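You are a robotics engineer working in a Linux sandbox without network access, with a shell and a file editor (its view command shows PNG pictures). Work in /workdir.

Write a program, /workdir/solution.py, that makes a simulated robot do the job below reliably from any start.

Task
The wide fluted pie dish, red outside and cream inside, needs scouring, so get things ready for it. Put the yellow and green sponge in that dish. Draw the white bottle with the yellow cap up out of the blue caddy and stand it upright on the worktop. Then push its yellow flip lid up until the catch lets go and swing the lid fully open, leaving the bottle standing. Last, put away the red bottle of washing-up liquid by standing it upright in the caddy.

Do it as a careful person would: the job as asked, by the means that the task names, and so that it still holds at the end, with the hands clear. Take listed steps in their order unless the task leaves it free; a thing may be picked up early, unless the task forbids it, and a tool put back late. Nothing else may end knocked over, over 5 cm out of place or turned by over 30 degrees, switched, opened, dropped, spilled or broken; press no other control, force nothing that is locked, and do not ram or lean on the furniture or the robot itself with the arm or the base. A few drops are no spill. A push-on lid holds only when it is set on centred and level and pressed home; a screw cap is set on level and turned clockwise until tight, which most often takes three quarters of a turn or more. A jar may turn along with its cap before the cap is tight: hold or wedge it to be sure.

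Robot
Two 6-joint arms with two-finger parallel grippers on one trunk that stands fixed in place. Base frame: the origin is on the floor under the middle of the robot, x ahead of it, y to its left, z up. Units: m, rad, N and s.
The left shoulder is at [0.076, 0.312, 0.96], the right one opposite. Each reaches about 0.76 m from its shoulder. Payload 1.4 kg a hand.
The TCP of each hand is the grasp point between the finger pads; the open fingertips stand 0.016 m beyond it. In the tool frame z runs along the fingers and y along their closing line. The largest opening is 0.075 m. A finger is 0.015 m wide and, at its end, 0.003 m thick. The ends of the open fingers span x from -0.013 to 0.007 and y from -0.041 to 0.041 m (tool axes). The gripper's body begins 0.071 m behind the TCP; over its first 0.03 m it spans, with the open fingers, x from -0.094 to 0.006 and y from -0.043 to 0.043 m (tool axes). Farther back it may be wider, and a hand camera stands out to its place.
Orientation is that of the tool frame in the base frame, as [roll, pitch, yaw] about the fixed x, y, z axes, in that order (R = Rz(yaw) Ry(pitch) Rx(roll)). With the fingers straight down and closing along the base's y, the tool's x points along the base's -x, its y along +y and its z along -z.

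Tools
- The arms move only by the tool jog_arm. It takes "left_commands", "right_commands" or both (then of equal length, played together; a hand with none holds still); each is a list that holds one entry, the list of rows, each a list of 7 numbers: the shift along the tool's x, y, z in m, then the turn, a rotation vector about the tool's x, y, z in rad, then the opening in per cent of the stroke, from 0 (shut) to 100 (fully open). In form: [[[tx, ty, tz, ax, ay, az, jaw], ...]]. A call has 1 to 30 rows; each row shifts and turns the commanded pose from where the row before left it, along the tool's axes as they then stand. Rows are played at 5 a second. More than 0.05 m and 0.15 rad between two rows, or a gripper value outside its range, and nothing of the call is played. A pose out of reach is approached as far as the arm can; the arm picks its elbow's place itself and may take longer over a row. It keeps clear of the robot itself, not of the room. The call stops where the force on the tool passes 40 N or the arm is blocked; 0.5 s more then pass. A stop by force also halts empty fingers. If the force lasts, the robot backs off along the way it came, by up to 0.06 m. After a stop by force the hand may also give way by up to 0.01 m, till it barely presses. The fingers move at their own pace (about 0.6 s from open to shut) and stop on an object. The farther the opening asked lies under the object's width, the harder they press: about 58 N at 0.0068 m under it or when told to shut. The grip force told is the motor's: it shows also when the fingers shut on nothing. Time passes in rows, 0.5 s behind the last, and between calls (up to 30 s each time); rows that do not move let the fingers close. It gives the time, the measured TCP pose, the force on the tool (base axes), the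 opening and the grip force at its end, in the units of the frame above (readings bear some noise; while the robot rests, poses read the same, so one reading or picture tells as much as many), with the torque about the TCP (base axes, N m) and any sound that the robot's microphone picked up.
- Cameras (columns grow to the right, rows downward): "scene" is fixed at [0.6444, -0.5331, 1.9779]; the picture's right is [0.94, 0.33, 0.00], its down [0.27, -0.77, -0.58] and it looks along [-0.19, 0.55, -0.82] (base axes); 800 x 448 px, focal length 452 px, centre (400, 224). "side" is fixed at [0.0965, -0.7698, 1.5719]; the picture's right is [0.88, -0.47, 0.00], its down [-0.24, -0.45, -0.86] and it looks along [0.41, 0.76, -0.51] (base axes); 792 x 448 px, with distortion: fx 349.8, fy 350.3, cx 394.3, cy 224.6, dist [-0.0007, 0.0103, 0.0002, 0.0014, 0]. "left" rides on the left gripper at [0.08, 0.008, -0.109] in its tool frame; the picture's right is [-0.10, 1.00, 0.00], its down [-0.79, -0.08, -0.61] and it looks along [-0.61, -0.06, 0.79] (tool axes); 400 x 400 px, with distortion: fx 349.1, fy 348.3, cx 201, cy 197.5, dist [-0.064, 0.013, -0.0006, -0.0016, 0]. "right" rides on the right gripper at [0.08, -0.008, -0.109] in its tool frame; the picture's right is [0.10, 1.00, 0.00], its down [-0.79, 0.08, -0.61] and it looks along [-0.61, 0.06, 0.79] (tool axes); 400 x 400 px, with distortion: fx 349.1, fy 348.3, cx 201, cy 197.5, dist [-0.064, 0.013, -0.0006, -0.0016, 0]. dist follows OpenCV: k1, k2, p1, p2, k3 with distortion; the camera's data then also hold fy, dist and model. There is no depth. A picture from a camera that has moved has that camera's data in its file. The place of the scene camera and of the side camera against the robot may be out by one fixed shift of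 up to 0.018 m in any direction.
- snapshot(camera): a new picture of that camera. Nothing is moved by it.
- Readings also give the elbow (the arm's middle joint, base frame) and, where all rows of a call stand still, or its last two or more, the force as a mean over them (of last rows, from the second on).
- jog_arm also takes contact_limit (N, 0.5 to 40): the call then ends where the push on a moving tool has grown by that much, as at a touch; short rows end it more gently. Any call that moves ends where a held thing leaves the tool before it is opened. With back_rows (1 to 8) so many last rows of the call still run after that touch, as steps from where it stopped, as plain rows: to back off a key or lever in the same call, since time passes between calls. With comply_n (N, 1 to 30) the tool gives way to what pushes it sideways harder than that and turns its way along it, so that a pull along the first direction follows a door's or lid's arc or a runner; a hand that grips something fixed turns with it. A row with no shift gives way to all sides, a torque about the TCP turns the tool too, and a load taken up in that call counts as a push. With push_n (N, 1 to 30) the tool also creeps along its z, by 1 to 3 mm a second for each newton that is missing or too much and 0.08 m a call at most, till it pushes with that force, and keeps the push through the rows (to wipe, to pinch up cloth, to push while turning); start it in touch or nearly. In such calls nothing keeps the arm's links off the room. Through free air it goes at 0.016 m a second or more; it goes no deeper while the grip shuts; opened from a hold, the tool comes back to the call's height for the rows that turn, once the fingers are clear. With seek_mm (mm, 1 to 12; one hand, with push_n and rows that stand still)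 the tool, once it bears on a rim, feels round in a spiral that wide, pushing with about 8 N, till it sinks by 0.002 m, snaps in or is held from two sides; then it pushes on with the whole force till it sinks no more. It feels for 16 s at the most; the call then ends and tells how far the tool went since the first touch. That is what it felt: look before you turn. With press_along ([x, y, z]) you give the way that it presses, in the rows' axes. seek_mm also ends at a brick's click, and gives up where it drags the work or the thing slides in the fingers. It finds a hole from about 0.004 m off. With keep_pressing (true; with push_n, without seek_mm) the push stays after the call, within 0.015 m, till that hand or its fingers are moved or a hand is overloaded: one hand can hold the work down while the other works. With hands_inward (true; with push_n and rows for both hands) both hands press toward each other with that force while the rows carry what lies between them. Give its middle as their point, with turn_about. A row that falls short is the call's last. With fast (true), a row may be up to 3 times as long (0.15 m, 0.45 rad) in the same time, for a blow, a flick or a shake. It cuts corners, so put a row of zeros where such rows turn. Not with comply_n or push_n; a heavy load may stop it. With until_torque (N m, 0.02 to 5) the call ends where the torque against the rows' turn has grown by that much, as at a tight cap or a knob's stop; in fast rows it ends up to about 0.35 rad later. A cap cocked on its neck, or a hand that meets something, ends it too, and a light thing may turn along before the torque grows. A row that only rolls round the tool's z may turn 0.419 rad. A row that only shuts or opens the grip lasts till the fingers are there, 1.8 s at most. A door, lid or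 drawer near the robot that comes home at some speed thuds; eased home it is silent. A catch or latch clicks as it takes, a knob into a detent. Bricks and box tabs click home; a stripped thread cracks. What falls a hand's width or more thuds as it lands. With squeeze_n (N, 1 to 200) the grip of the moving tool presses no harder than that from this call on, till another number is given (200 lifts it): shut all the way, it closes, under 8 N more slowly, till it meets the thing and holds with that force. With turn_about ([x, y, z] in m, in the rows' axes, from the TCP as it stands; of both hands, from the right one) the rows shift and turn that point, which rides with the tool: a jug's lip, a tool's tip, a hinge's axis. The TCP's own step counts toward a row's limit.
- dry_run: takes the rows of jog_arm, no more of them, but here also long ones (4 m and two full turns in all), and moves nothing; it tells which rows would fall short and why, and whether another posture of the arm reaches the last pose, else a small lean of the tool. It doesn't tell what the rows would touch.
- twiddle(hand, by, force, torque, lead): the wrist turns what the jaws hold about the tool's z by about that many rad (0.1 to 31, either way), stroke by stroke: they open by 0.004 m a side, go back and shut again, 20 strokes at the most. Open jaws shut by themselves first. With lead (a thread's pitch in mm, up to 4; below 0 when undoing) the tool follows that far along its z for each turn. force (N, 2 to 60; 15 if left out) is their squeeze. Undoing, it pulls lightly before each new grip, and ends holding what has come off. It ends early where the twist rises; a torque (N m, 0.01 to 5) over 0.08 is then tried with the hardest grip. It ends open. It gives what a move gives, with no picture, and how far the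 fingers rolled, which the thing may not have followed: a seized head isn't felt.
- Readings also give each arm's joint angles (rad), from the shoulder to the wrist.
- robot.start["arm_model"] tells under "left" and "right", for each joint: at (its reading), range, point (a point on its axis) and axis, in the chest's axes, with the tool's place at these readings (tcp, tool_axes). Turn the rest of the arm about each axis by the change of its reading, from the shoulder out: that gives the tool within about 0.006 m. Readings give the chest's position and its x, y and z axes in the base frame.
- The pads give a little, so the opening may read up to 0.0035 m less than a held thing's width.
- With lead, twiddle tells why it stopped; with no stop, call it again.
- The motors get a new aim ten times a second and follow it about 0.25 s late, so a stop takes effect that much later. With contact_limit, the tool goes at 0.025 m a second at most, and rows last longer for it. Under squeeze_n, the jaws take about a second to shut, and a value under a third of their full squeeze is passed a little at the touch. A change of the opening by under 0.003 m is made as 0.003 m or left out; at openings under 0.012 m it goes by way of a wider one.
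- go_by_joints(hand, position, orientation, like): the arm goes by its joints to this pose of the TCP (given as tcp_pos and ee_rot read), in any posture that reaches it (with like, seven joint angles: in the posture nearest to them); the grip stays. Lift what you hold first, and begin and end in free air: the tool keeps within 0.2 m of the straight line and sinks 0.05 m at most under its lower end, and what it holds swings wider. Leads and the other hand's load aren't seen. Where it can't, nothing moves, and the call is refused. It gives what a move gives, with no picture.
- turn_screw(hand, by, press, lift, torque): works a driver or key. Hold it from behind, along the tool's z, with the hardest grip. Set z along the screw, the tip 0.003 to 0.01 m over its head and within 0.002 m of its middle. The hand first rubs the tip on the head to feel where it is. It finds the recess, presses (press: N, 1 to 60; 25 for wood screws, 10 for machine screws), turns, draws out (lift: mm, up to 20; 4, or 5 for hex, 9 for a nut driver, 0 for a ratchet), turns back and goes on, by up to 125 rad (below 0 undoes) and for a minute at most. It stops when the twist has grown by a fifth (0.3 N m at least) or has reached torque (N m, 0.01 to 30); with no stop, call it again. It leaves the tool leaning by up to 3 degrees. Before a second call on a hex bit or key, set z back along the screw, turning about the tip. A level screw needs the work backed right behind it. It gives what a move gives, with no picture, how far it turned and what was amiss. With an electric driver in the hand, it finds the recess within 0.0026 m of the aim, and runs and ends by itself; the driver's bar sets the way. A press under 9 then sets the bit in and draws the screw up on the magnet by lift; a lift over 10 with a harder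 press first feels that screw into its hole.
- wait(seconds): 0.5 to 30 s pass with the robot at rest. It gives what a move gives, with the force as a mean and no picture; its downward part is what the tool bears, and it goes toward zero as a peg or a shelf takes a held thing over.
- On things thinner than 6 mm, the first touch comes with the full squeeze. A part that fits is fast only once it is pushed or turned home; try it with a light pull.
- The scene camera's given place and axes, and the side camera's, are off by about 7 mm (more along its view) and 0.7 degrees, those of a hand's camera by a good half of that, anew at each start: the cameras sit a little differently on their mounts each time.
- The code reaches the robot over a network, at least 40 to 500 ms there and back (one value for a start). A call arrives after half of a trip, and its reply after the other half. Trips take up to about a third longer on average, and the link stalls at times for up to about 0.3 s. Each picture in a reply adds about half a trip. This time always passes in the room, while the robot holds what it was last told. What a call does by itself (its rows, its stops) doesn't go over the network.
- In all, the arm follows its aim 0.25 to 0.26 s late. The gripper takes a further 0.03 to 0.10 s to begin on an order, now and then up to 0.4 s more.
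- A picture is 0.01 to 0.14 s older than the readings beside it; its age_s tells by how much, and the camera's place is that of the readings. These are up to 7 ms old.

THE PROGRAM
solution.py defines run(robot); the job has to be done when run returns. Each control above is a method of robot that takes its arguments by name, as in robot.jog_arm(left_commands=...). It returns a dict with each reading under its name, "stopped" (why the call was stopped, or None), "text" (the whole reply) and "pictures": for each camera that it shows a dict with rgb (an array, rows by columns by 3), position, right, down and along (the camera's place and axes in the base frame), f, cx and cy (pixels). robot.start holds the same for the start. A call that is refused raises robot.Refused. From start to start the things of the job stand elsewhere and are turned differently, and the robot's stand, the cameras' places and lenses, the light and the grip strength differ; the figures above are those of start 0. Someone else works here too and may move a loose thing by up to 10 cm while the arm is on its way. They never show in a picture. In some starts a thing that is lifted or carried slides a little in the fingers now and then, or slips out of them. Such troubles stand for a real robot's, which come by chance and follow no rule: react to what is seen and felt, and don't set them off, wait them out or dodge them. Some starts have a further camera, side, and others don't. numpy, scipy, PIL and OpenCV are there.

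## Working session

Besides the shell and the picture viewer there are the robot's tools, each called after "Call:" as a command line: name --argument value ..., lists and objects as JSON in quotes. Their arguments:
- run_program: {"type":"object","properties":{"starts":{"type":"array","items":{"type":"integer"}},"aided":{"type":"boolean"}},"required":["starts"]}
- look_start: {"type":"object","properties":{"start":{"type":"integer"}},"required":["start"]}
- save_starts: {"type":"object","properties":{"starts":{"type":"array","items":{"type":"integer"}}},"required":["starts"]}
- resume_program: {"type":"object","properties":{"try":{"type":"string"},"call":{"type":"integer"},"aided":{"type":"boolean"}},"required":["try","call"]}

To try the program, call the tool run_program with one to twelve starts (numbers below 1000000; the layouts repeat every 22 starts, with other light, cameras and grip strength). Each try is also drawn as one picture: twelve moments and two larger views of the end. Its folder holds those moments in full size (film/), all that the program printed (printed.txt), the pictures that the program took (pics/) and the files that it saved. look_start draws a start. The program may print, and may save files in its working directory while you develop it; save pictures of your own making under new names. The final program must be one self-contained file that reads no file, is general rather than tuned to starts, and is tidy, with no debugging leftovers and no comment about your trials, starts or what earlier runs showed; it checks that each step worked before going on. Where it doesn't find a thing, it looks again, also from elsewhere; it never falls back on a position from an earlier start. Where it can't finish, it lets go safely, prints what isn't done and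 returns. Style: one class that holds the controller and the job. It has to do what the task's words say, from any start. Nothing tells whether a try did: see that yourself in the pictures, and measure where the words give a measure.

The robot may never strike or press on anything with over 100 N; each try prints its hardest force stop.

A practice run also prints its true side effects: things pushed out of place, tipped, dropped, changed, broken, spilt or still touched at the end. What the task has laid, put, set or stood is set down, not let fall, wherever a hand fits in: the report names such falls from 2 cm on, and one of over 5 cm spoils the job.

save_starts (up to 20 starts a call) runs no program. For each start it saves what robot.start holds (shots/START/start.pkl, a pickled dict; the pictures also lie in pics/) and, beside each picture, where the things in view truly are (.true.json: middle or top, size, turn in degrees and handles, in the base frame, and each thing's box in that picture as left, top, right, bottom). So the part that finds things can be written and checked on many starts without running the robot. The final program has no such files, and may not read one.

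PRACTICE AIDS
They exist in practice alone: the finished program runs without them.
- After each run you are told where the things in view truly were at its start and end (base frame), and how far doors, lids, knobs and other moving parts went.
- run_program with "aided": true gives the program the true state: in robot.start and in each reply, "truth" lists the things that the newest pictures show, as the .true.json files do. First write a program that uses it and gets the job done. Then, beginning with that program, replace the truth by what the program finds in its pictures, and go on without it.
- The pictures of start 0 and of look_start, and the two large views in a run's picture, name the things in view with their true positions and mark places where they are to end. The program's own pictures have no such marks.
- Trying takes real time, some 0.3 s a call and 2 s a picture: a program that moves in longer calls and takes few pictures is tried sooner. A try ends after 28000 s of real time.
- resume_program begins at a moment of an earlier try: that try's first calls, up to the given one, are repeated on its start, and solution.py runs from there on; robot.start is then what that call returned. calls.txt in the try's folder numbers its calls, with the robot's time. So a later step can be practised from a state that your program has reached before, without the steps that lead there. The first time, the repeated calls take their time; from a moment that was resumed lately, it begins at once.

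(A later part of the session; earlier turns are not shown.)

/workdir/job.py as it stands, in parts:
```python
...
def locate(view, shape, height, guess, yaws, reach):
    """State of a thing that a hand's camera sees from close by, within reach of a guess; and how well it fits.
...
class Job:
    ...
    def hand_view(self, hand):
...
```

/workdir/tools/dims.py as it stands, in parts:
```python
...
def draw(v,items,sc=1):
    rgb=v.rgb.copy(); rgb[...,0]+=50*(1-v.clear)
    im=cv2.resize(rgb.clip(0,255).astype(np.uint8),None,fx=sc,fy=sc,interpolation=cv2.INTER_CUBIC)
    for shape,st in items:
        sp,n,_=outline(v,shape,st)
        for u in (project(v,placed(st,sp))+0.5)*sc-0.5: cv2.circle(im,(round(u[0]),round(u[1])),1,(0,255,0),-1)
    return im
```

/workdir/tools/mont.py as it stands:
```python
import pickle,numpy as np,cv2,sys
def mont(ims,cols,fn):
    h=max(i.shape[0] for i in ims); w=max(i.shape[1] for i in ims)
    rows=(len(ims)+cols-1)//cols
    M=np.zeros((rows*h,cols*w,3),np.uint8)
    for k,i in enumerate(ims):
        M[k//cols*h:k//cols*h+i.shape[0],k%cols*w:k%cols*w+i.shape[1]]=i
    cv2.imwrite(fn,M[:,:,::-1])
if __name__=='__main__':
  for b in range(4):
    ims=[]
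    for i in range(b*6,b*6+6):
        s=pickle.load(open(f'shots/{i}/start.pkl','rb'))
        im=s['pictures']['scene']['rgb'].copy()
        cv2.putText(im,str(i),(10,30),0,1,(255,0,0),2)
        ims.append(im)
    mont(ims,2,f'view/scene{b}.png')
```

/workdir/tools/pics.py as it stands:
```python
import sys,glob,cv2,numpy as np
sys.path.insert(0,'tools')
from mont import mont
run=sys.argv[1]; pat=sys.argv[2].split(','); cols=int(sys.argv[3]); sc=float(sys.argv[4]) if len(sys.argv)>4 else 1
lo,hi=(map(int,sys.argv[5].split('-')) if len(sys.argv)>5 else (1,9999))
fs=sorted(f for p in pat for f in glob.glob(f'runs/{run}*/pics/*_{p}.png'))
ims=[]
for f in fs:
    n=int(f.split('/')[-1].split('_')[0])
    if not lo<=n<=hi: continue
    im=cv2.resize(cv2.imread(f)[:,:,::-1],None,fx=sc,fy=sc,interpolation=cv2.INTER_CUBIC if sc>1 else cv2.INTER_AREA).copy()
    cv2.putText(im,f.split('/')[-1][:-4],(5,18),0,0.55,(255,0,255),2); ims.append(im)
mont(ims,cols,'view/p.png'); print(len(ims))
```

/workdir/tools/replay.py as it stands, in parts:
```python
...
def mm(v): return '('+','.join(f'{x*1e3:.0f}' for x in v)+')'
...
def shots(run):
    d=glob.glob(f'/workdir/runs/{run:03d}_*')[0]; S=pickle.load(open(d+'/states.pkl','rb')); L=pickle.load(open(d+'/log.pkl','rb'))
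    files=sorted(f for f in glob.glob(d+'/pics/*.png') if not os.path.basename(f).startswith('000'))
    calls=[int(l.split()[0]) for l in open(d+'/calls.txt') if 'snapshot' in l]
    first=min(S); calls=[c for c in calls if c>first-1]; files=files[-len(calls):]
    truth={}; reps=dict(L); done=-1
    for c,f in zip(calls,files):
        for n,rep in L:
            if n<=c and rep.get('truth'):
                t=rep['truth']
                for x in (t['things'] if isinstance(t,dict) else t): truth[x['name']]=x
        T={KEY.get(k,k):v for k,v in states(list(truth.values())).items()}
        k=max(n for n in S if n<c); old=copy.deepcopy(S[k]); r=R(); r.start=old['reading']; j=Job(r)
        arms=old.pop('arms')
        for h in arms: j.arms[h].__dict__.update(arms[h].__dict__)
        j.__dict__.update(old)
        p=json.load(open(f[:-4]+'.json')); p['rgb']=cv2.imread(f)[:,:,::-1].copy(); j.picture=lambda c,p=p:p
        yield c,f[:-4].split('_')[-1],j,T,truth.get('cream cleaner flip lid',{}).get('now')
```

```bash
cd /workdir; head -75 runs/016_start0/printed.txt | cut -c1-230; python3 tools/pics.py 016 left,right 5 0.8
```

```text
[53] survey  unsure [] w(0.441,-0.078,0.923,-68)(-1,9) r(0.459,-0.240,0.923,-49)(-0,9) c(0.562,0.254,0.923,-90)(1,14) d(0.661,-0.093,0.923,-90)(-1,6) s(0.653,-0.088,0.931,-171)(0,8)
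      TRUE d(0.662,-0.099,0.923,-92) c(0.561,0.240,0.923,-90) w(0.442,-0.087,0.923,-66) r(0.459,-0.249,0.923,-48) s(0.653,-0.096,0.930,-171) tilts [] lid -0.0
Next: open the flip lid
[54] 103.8 L open_lid>close_in>travel>swing p=(396,40,1060) hp=-68,16 e=(-1,-2,-1) 0.4d aim=(0,-1,-4) w=0.0 gap=75.1
[55] sight L white bottle (0.456,-0.088,0.917,-67) sup 0.63 offset (15,-10,-6) vs true (14,-1,-6) -1
[56] 105.8 L open_lid>close_in>line p=(427,-13,1049) hp=-67,16 e=(2,2,-1) 0.6d aim=(1,-4,1) w=0.0 gap=75.1
[57] 106.8 L open_lid>close_in>settle p=(426,-16,1051) hp=-68,16 e=(0,-1,1) 0.2d aim=(-2,-1,3) w=0.0 gap=75.1
[58] sight L white bottle (0.453,-0.082,0.915,-67) sup 0.68 offset (12,-4,-8) vs true (11,5,-8) -1
[59] 108.3 L open_lid>close_in>line p=(421,-11,1050) hp=-67,16 e=(-1,-2,1) 0.2d aim=(-2,0,3) w=0.0 gap=75.1
[60] 109.3 L open_lid>close_in>settle p=(421,-10,1050) hp=-67,16 e=(-1,-2,1) 0.2d aim=(-1,2,2) w=0.0 gap=75.1
[61] 110.3 L open_lid>close_in>settle p=(421,-10,1049) hp=-67,16 e=(-1,-2,0) 0.3d aim=(-0,3,3) w=0.0 gap=75.1
[62] 111.3 L open_lid>close_in>settle p=(421,-10,1048) hp=-67,16 e=(-1,-1,-1) 0.3d aim=(-1,3,2) w=0.0 gap=75.1
[63] sight L white bottle (0.455,-0.080,0.914,-67) sup 0.73 offset (14,-2,-9) vs true (13,7,-9) -1
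[64] 114.0 L open_lid>close_in>line p=(453,-71,1025) hp=-67,16 e=(1,2,-2) 0.5d aim=(1,-3,1) w=0.0 gap=75.1
[65] 115.4 L jaws (0, 200) gap=46.9 force=58.0 e=(-2,-0,-2)
[66] 117.2 R jaws (0,) gap=0.0 force=45.0 e=(-6,1,0)
[67] 121.0 R open_lid>travel>swing p=(346,-126,1131) hp=22,0 e=(0,-2,2) 0.2d aim=(-1,1,-0) w=0.0 gap=0.0
[68] sight R white bottle (0.455,-0.085,0.921,-67) sup 0.92 offset (13,-7,-2) vs true (5,-1,-2) -1
[69] 122.8 R open_lid>line p=(396,-112,1126) hp=22,1 e=(3,-3,-5) 0.6d aim=(1,2,7) w=0.0 gap=0.0
[70] lid 0 true -0.0
[71] 124.6 R open_lid>pop_lid>line p=(409,-101,1120) hp=22,0 e=(1,1,0) 0.5d aim=(1,2,5) w=0.0 gap=0.0
[72] 125.6 R open_lid>pop_lid>settle p=(408,-102,1121) hp=22,-0 e=(-0,1,1) 0.3d aim=(-2,0,1) w=0.0 gap=0.0
[73] 126.6 R open_lid>pop_lid>settle p=(409,-103,1120) hp=22,-0 e=(0,-0,1) 0.2d aim=(-2,-1,1) w=0.0 gap=0.0
[74] sight R white bottle (0.487,-0.093,0.927,-66) sup 0.83 offset (13,-7,-2) vs true (37,-8,4) -0
Trouble: the right camera does not show the white bottle where it should be
[75] 128.5 R jaws (0.075,) gap=75.1 force=0.0 e=(-0,-1,1)
[76] 131.0 R recover>let_go>line p=(324,-136,1123) hp=22,-1 e=(-1,0,4) 0.6d aim=(-0,0,-6) w=0.0 gap=75.1
[77] 134.8 R recover>let_go>park>travel>swing p=(283,-300,1180) hp=0,30 e=(3,0,0) 0.2d aim=(-1,-0,0) w=0.0 gap=75.1
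[78] 136.3 L jaws (0.075,) gap=74.8 force=0.0 e=(-1,-1,-2)
[79] 138.5 L recover>let_go>line p=(419,7,1053) hp=-67,16 e=(1,-0,1) 0.4d aim=(-3,3,0) w=0.0 gap=74.8
[80] 143.0 L recover>let_go>park>travel>swing p=(277,299,1184) hp=0,29 e=(-3,-1,4) 0.8d aim=(-1,2,-1) w=0.0 gap=74.8
[81] survey  unsure [] w(0.449,-0.076,0.923,-68)(-1,9) r(0.459,-0.240,0.923,-49)(-0,9) c(0.562,0.254,0.923,-90)(1,14) d(0.661,-0.094,0.923,-90)(-1,5) s(0.653,-0.088,0.931,-171)(0,8)
      TRUE d(0.662,-0.099,0.923,-92) c(0.561,0.240,0.923,-90) w(0.450,-0.085,0.923,-66) r(0.459,-0.249,0.923,-48) s(0.653,-0.096,0.930,-171) tilts [] lid -0.0
Next: open the flip lid
[82] 148.2 L open_lid>close_in>travel>swing p=(415,42,1060) hp=-67,17 e=(1,2,-4) 0.9d aim=(-1,-1,-3) w=0.0 gap=74.8
[83] sight L white bottle (0.461,-0.082,0.916,-66) sup 0.69 offset (13,-7,-7) vs true (11,3,-7) 0
[84] 150.2 L open_lid>close_in>line p=(427,-7,1047) hp=-66,16 e=(-1,2,-4) 0.8d aim=(2,-4,2) w=0.0 gap=74.8
[85] 151.2 L open_lid>close_in>settle p=(428,-9,1050) hp=-66,16 e=(-0,1,-1) 0.3d aim=(2,-3,2) w=0.0 gap=74.8
[86] sight L white bottle (0.461,-0.082,0.916,-65) sup 0.72 offset (13,-6,-7) vs true (11,3,-7) 1
[87] 153.9 L open_lid>close_in>line p=(456,-74,1031) hp=-65,16 e=(-2,1,0) 0.3d aim=(3,-4,1) w=0.0 gap=74.8
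[88] 155.5 L jaws (0, 200) gap=46.6 force=58.3 e=(-4,-1,0)
[89] 157.3 R jaws (0,) gap=0.0 force=40.8 e=(3,-0,1)
[90] 161.2 R open_lid>travel>swing p=(370,-124,1132) hp=25,0 e=(0,1,1) 0.2d aim=(-1,2,-4) w=0.0 gap=0.0
[91] sight R white bottle (0.464,-0.085,0.921,-65) sup 0.91 offset (15,-9,-2) vs true (10,-1,-2) 1
[92] 162.8 R open_lid>line p=(402,-111,1132) hp=24,-0 e=(-1,1,1) 0.2d aim=(2,0,4) w=0.0 gap=0.0
[93] lid 0 true -0.0
[94] 164.7 R open_lid>pop_lid>line p=(418,-104,1121) hp=24,-0 e=(-0,-0,1) 0.2d aim=(1,1,4) w=0.0 gap=0.0
[95] sight R white bottle (0.514,-0.093,0.932,-64) sup 0.78 offset (15,-9,-2) vs true (60,-9,9) 2
Trouble: the right camera does not show the white bottle where it should be
[96] 166.5 R jaws (0.075,) gap=74.8 force=0.0 e=(0,-0,2)
[97] 168.8 R recover>let_go>line p=(337,-140,1120) hp=24,0 e=(1,0,-0) 0.2d aim=(-2,-1,-6) w=0.0 gap=74.8
[98] 172.6 R recover>let_go>park>travel>swing p=(280,-298,1180) hp=-0,30 e=(0,2,-0) 0.4d aim=(-0,-3,0) w=0.0 gap=74.8
[99] 174.0 L jaws (0.075,) gap=75.1 force=0.1 e=(-3,-1,1)
[100] 176.2 L recover>let_go>line p=(423,4,1057) hp=-65,16 e=(2,1,2) 0.1d aim=(-2,3,-1) w=0.0 gap=75.1
[101] 180.0 L recover>let_go>park>travel>swing p=(279,302,1178) hp=0,30 e=(-1,3,-2) 0.5d aim=(-1,-1,0) w=0.0 gap=75.1
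[102] survey  unsure [] w(0.454,-0.075,0.923,-65)(-0,9) r(0.459,-0.240,0.923,-49)(-0,9) c(0.562,0.254,0.923,-90)(1,14) d(0.661,-0.094,0.923,-90)(-1,5) s(0.653,-0.088,0.931,-171)(0,8)
      TRUE d(0.662,-0.099,0.923,-92) c(0.561,0.240,0.923,-90) w(0.454,-0.084,0.923,-66) r(0.459,-0.249,0.923,-48) s(0.653,-0.096,0.930,-171) tilts [] lid -0.0
Next: open the flip lid
[103] 184.6 L open_lid>close_in>travel>swing p=(414,35,1069) hp=-65,16 e=(1,-0,3) 0.3d aim=(-2,-3,-7) w=0.0 gap=75.1
[104] sight L white bottle (0.466,-0.083,0.916,-64) sup 0.70 offset (12,-8,-7) vs true (12,1,-7) 2
[105] 186.6 L open_lid>close_in>line p=(430,-14,1051) hp=-64,16 e=(-0,-2,-0) 0.2d aim=(2,-2,2) w=0.0 gap=75.1
[106] 187.5 L open_lid>close_in>settle p=(430,-13,1052) hp=-64,16 e=(-0,-1,0) 0.3d aim=(-0,0,4) w=0.0 gap=75.1
[107] sight L white bottle (0.465,-0.077,0.914,-63) sup 0.66 offset (11,-2,-9) vs true (11,7,-9) 3
[108] 189.0 L open_lid>close_in>line p=(428,-8,1047) hp=-63,16 e=(-0,-2,-3) 0.2d aim=(0,3,3) w=0.0 gap=75.1
[109] 190.0 L open_lid>close_in>settle p=(428,-8,1048) hp=-63,16 e=(-1,-2,-1) 0.1d aim=(1,3,6) w=0.0 gap=75.1
[110] 191.0 L open_lid>close_in>settle p=(427,-7,1049) hp=-63,16 e=(-1,-1,-1) 0.3d aim=(1,3,6) w=0.0 gap=75.1
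[111] 192.1 L open_lid>close_in>settle p=(428,-6,1050) hp=-63,16 e=(-0,-0,1) 0.2d aim=(2,1,8) w=0.0 gap=75.1
[112] sight L white bottle (0.469,-0.080,0.917,-62) sup 0.75 offset (15,-5,-6) vs true (15,4,-6) 4
[113] 194.7 L open_lid>close_in>line p=(465,-73,1034) hp=-62,16 e=(-0,-0,2) 0.1d aim=(2,-2,0) w=0.0 gap=75.1
[114] 196.1 L jaws (0, 200) gap=46.2 force=58.2 e=(-3,-4,3)
[115] 197.8 R jaws (0,) gap=0.0 force=40.3 e=(-0,0,-0)
[116] 201.6 R open_lid>travel>swing p=(378,-131,1131) hp=26,0 e=(-1,-1,0) 0.3d aim=(-0,2,-4) w=0.0 gap=0.0
[117] sight R white bottle (0.470,-0.083,0.921,-62) sup 0.91 offset (17,-8,-2) vs true (10,-1,-2) 3
[118] 203.3 R open_lid>line p=(410,-111,1132) hp=26,-0 e=(-1,1,1) 0.5d aim=(2,1,4) w=0.0 gap=0.0
[119] lid 0 true -0.0
25
```

View /workdir/view/p.png

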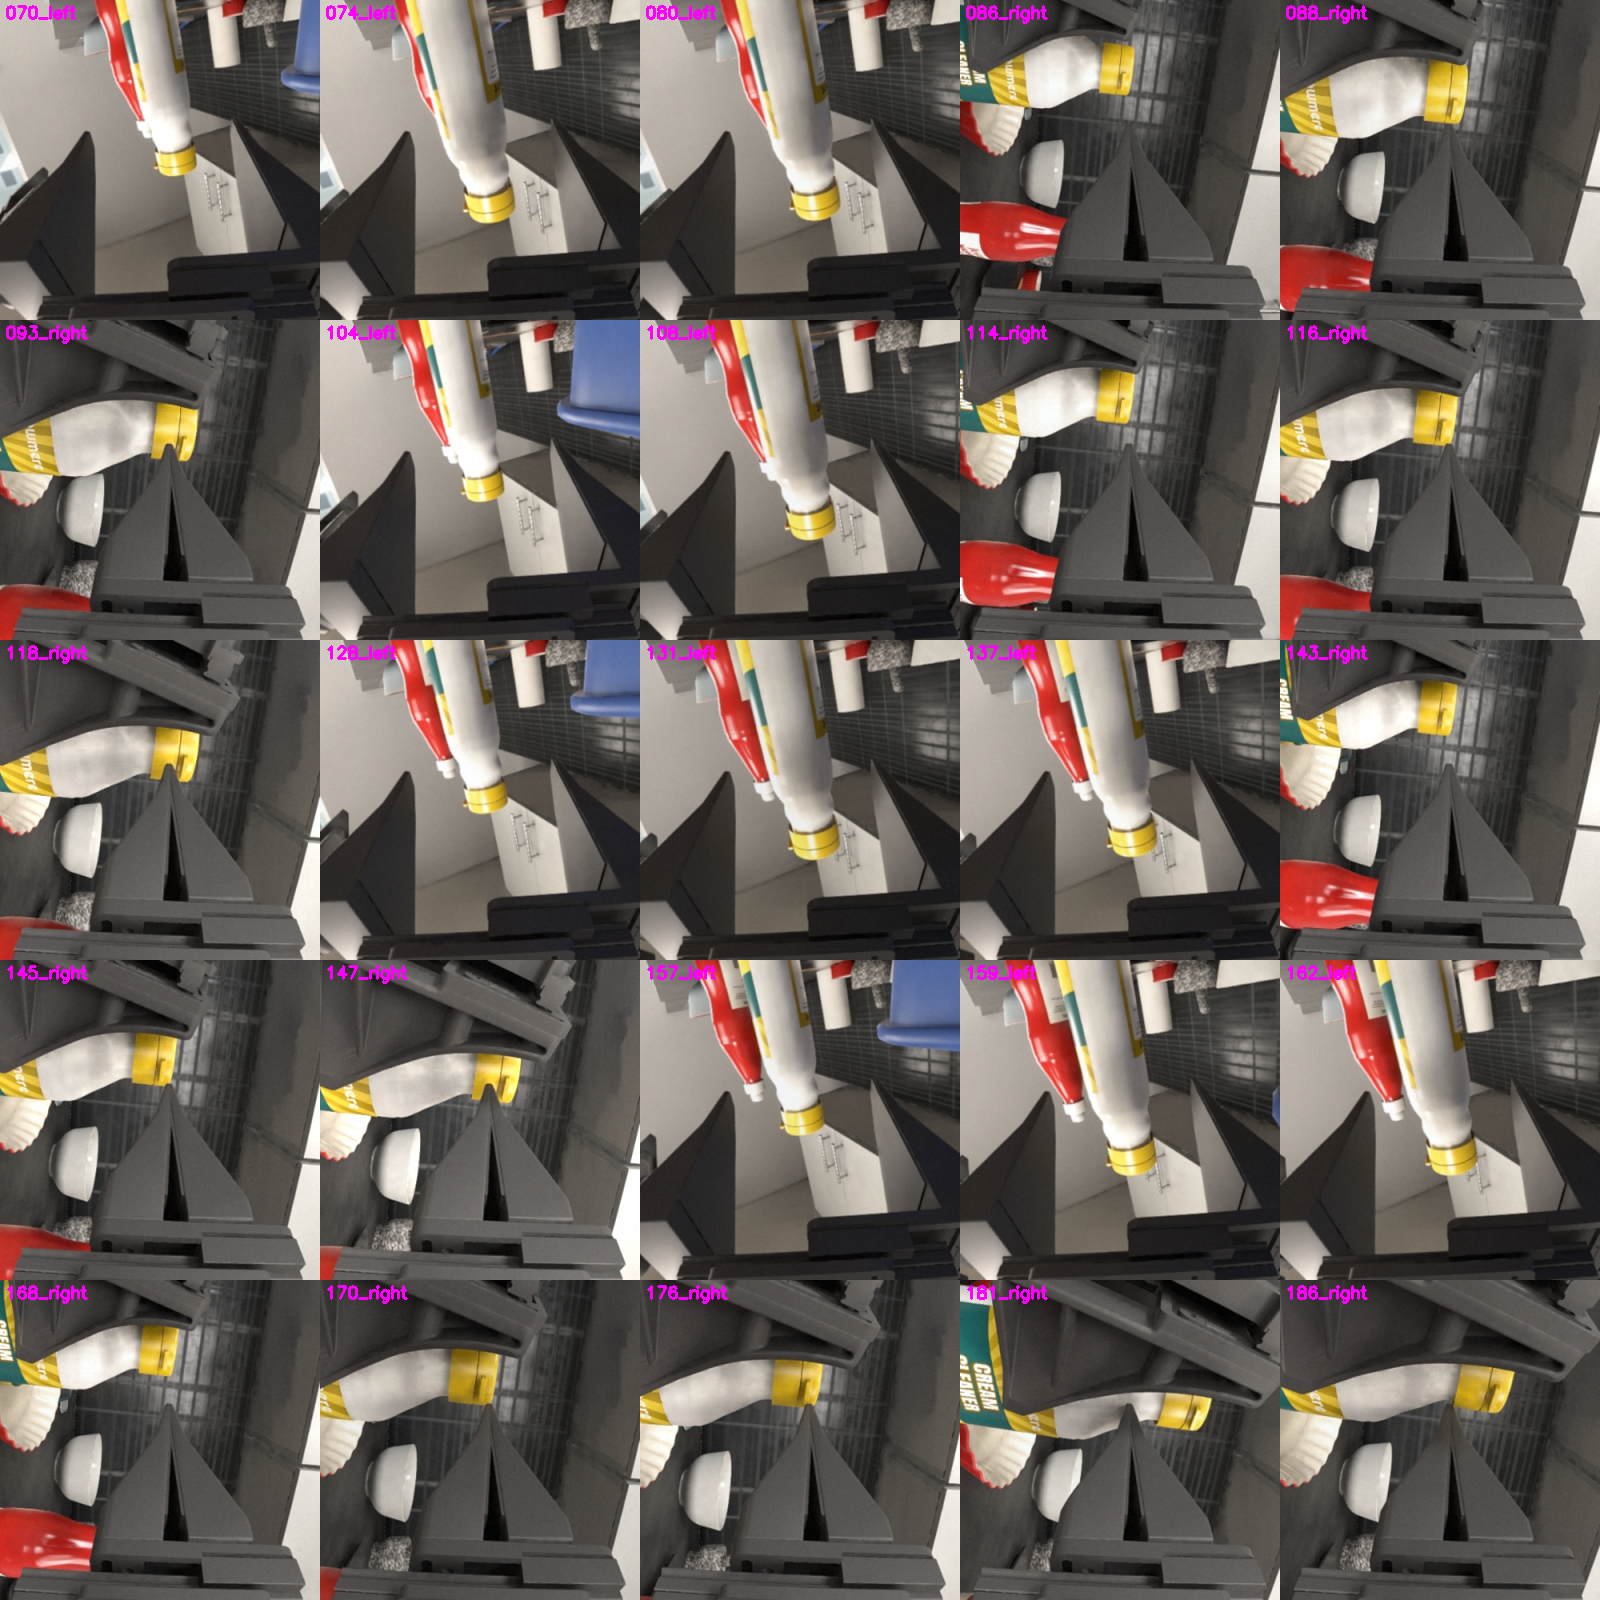

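```bash
cd /workdir; cat > /tmp/t.py <<'E'
import sys; sys.path.insert(0,'/workdir/tools')
from replay import *
ims=[]
old=job.fit; last=[]
def f(*a): r=old(*a); last[:]=[r[0],a[1]]; return r
job.fit=f
for c,cam,j,T,lid in shots(16):
    if cam!='left': continue
    n='white bottle'
    v=j.hand_view(cam); t=T[n]; th=THINGS[n]; o=[]
    for h in (0.203,0.1):
        g=t+np.r_[0.01,0,0,0.0,0,0]; s,sup=locate(v,th.shape,h,g,th.yaws,0.025); o.append(mm((s-t)[:3])+f' {np.degrees(last[0][4:]).round(1)} {sup:.2f}')
    ims.append(draw(v,[(last[1],last[0])],2)[:700,150:650])
    s,sup=locate(v,th.shape[:2],0.1,g,th.yaws,0.025); o.append(mm((s-t)[:3])+f' {np.degrees(last[0][4:]).round(1)} {sup:.2f}')
    print(c,cam,st(t) if 0 else t[:2],*o)
mont(ims[:8],4,'/workdir/view/p.png')
E
python3 /tmp/t.py
```

```text
Traceback (most recent call last):
  File "/tmp/t.py", line 7, in <module>
    for c,cam,j,T,lid in shots(16):
                         ~~~~~^^^^
  File "/workdir/tools/replay.py", line 20, in shots
    k=max(n for n in S if n<c); old=copy.deepcopy(S[k]); r=R(); r.start=old['reading']; j=Job(r)
ValueError: max() iterable argument is empty
```

View /workdir/view/p.png

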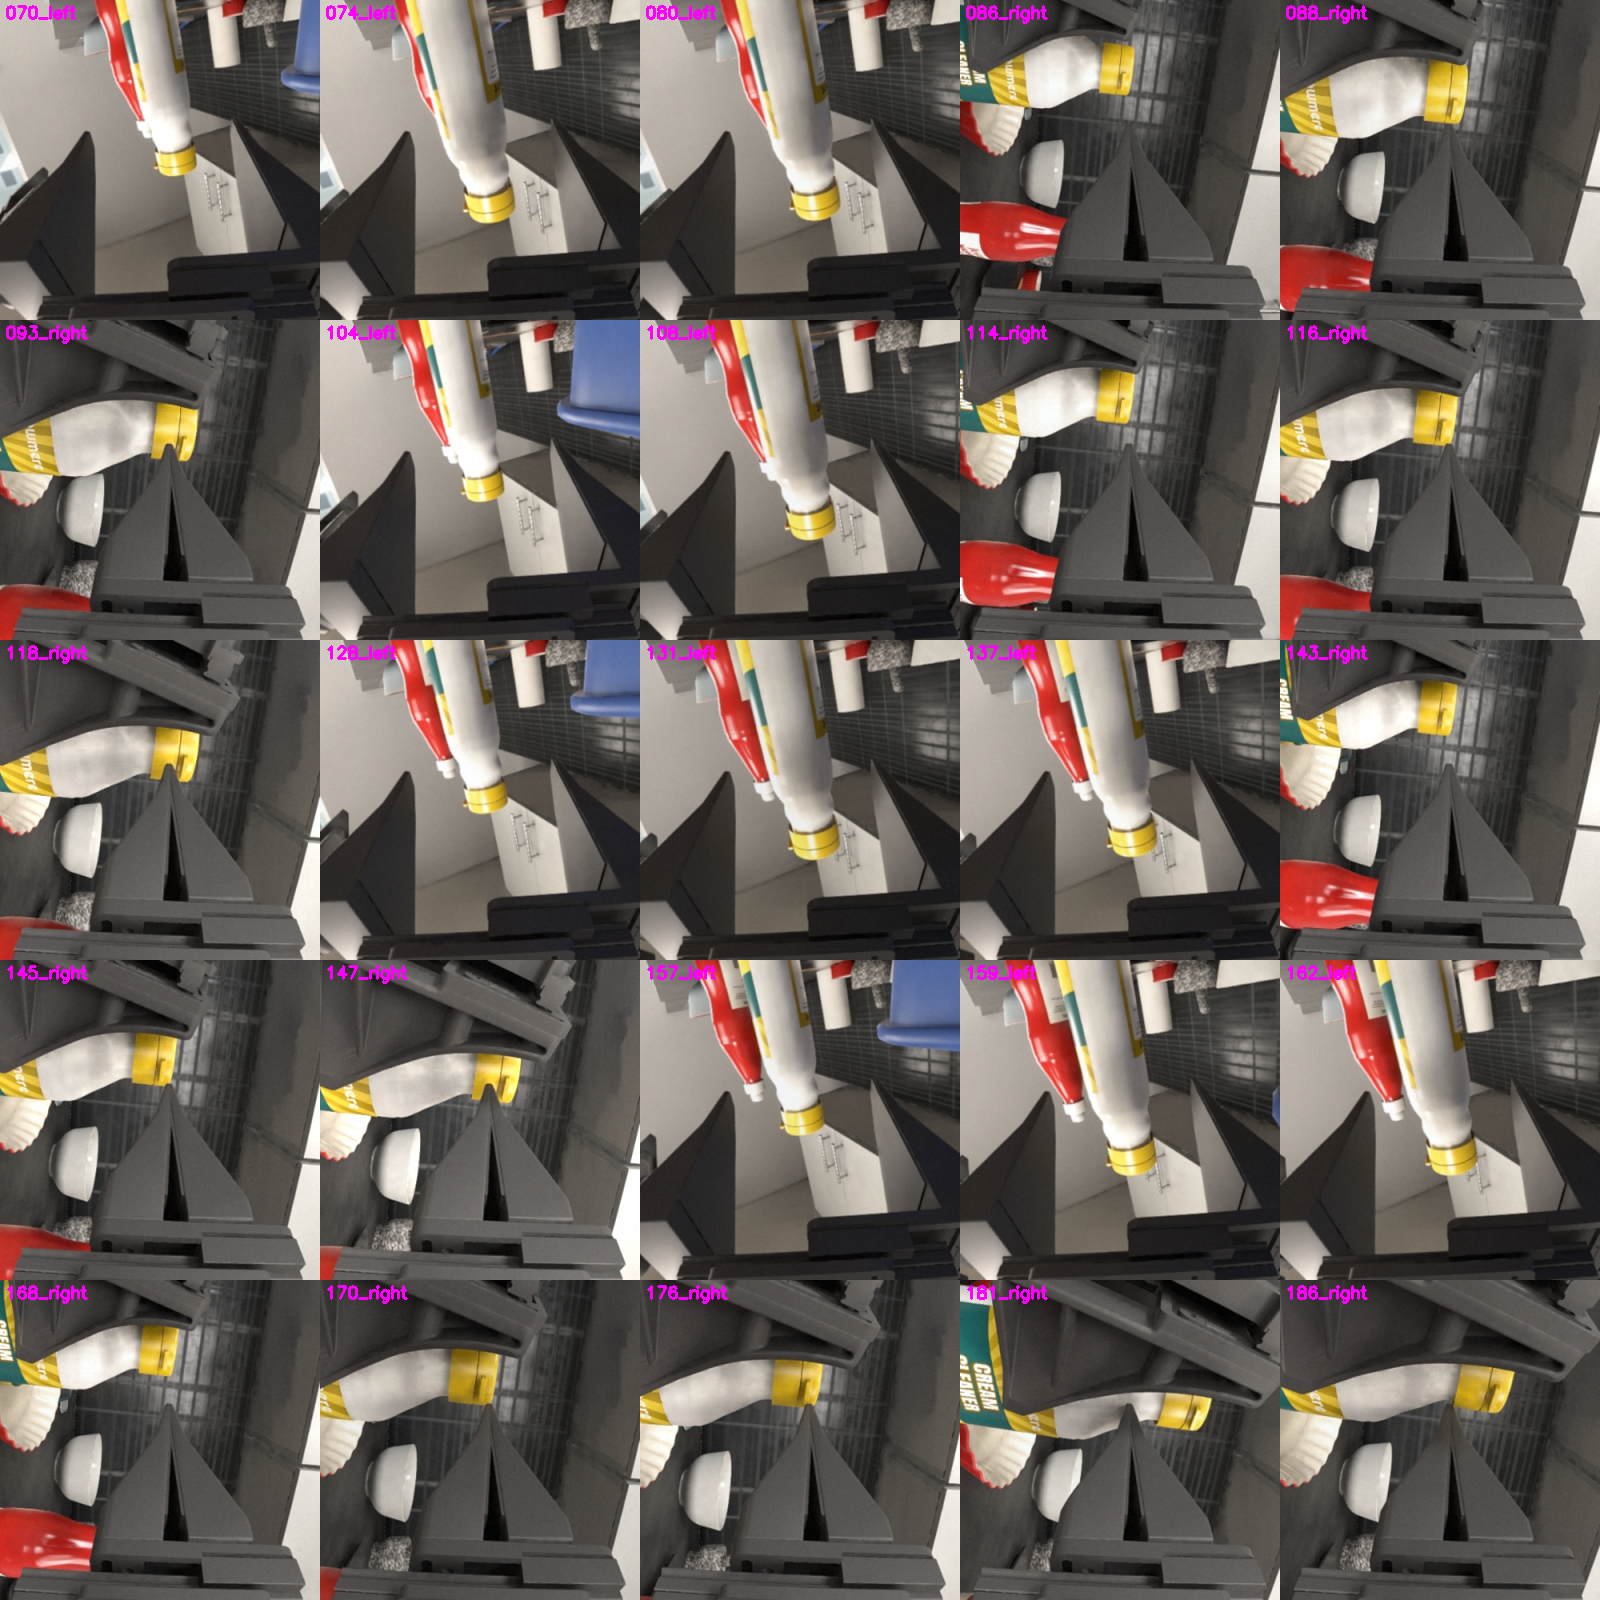

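```bash
cd /workdir; sed -i 's/calls=\[c for c in calls if c>first-1\]/calls=[c for c in calls if c>first]/' tools/replay.py; head -3 runs/016_start0/calls.txt; python3 /tmp/t.py
```

```text
1 1.9 s jog_arm
2 4.3 s jog_arm
3 6.8 s jog_arm
55 left [ 0.442 -0.087] (14,-2,-6) [-1.   4.5] 0.66 (13,-15,0) [-1.1  3.8] 0.71 (18,-16,2) [-0.2  1.7] 0.63
58 left [ 0.442 -0.087] (11,4,-7) [0. 1.] 0.70 (10,5,-7) [0.1 0.9] 0.70 (9,3,-6) [-0.1  1.6] 0.62
63 left [ 0.442 -0.087] (13,6,-8) [0.3 0.4] 0.72 (12,8,-9) [0.2 0.2] 0.70 (12,5,-7) [0.1 1.2] 0.63
83 left [ 0.45  -0.085] (11,2,-7) [-0.8  4.6] 0.72 (3,0,-7) [-1.   4.5] 0.72 (15,-11,-0) [0.1 1.6] 0.63
86 left [ 0.45  -0.085] (11,3,-7) [-0.3  2.3] 0.72 (6,2,-7) [-0.6  2.7] 0.73 (9,2,-6) [-0.1  1.7] 0.63
104 left [ 0.454 -0.084] (11,2,-8) [-1.3  4.8] 0.70 (2,-0,-7) [-1.2  4.9] 0.71 (17,-16,2) [-0.   1.8] 0.61
107 left [ 0.454 -0.084] (12,6,-8) [0.1 0.1] 0.70 (8,6,-9) [-0.5  1.4] 0.73 (9,6,-9) [-0.1  1.1] 0.60
112 left [ 0.454 -0.084] (14,5,-6) [-0.4  1.9] 0.71 (11,3,-6) [-0.5  2. ] 0.72 (12,4,-6) [-0.2  1.5] 0.63
130 left [ 0.462 -0.081] (19,-13,0) [-1.7  4.2] 0.68 (13,-18,2) [-1.3  4.3] 0.68 (17,-16,1) [0.1 2.2] 0.63
132 left [ 0.462 -0.081] (12,1,-6) [-1.   2.9] 0.77 (7,1,-7) [-0.8  2.4] 0.76 (9,0,-6) [-0.4  1.7] 0.65
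135 left [ 0.462 -0.081] (13,4,-7) [-0.7  2.2] 0.76 (7,1,-6) [-1.2  3.3] 0.76 (10,3,-7) [-0.1  1.5] 0.63
```

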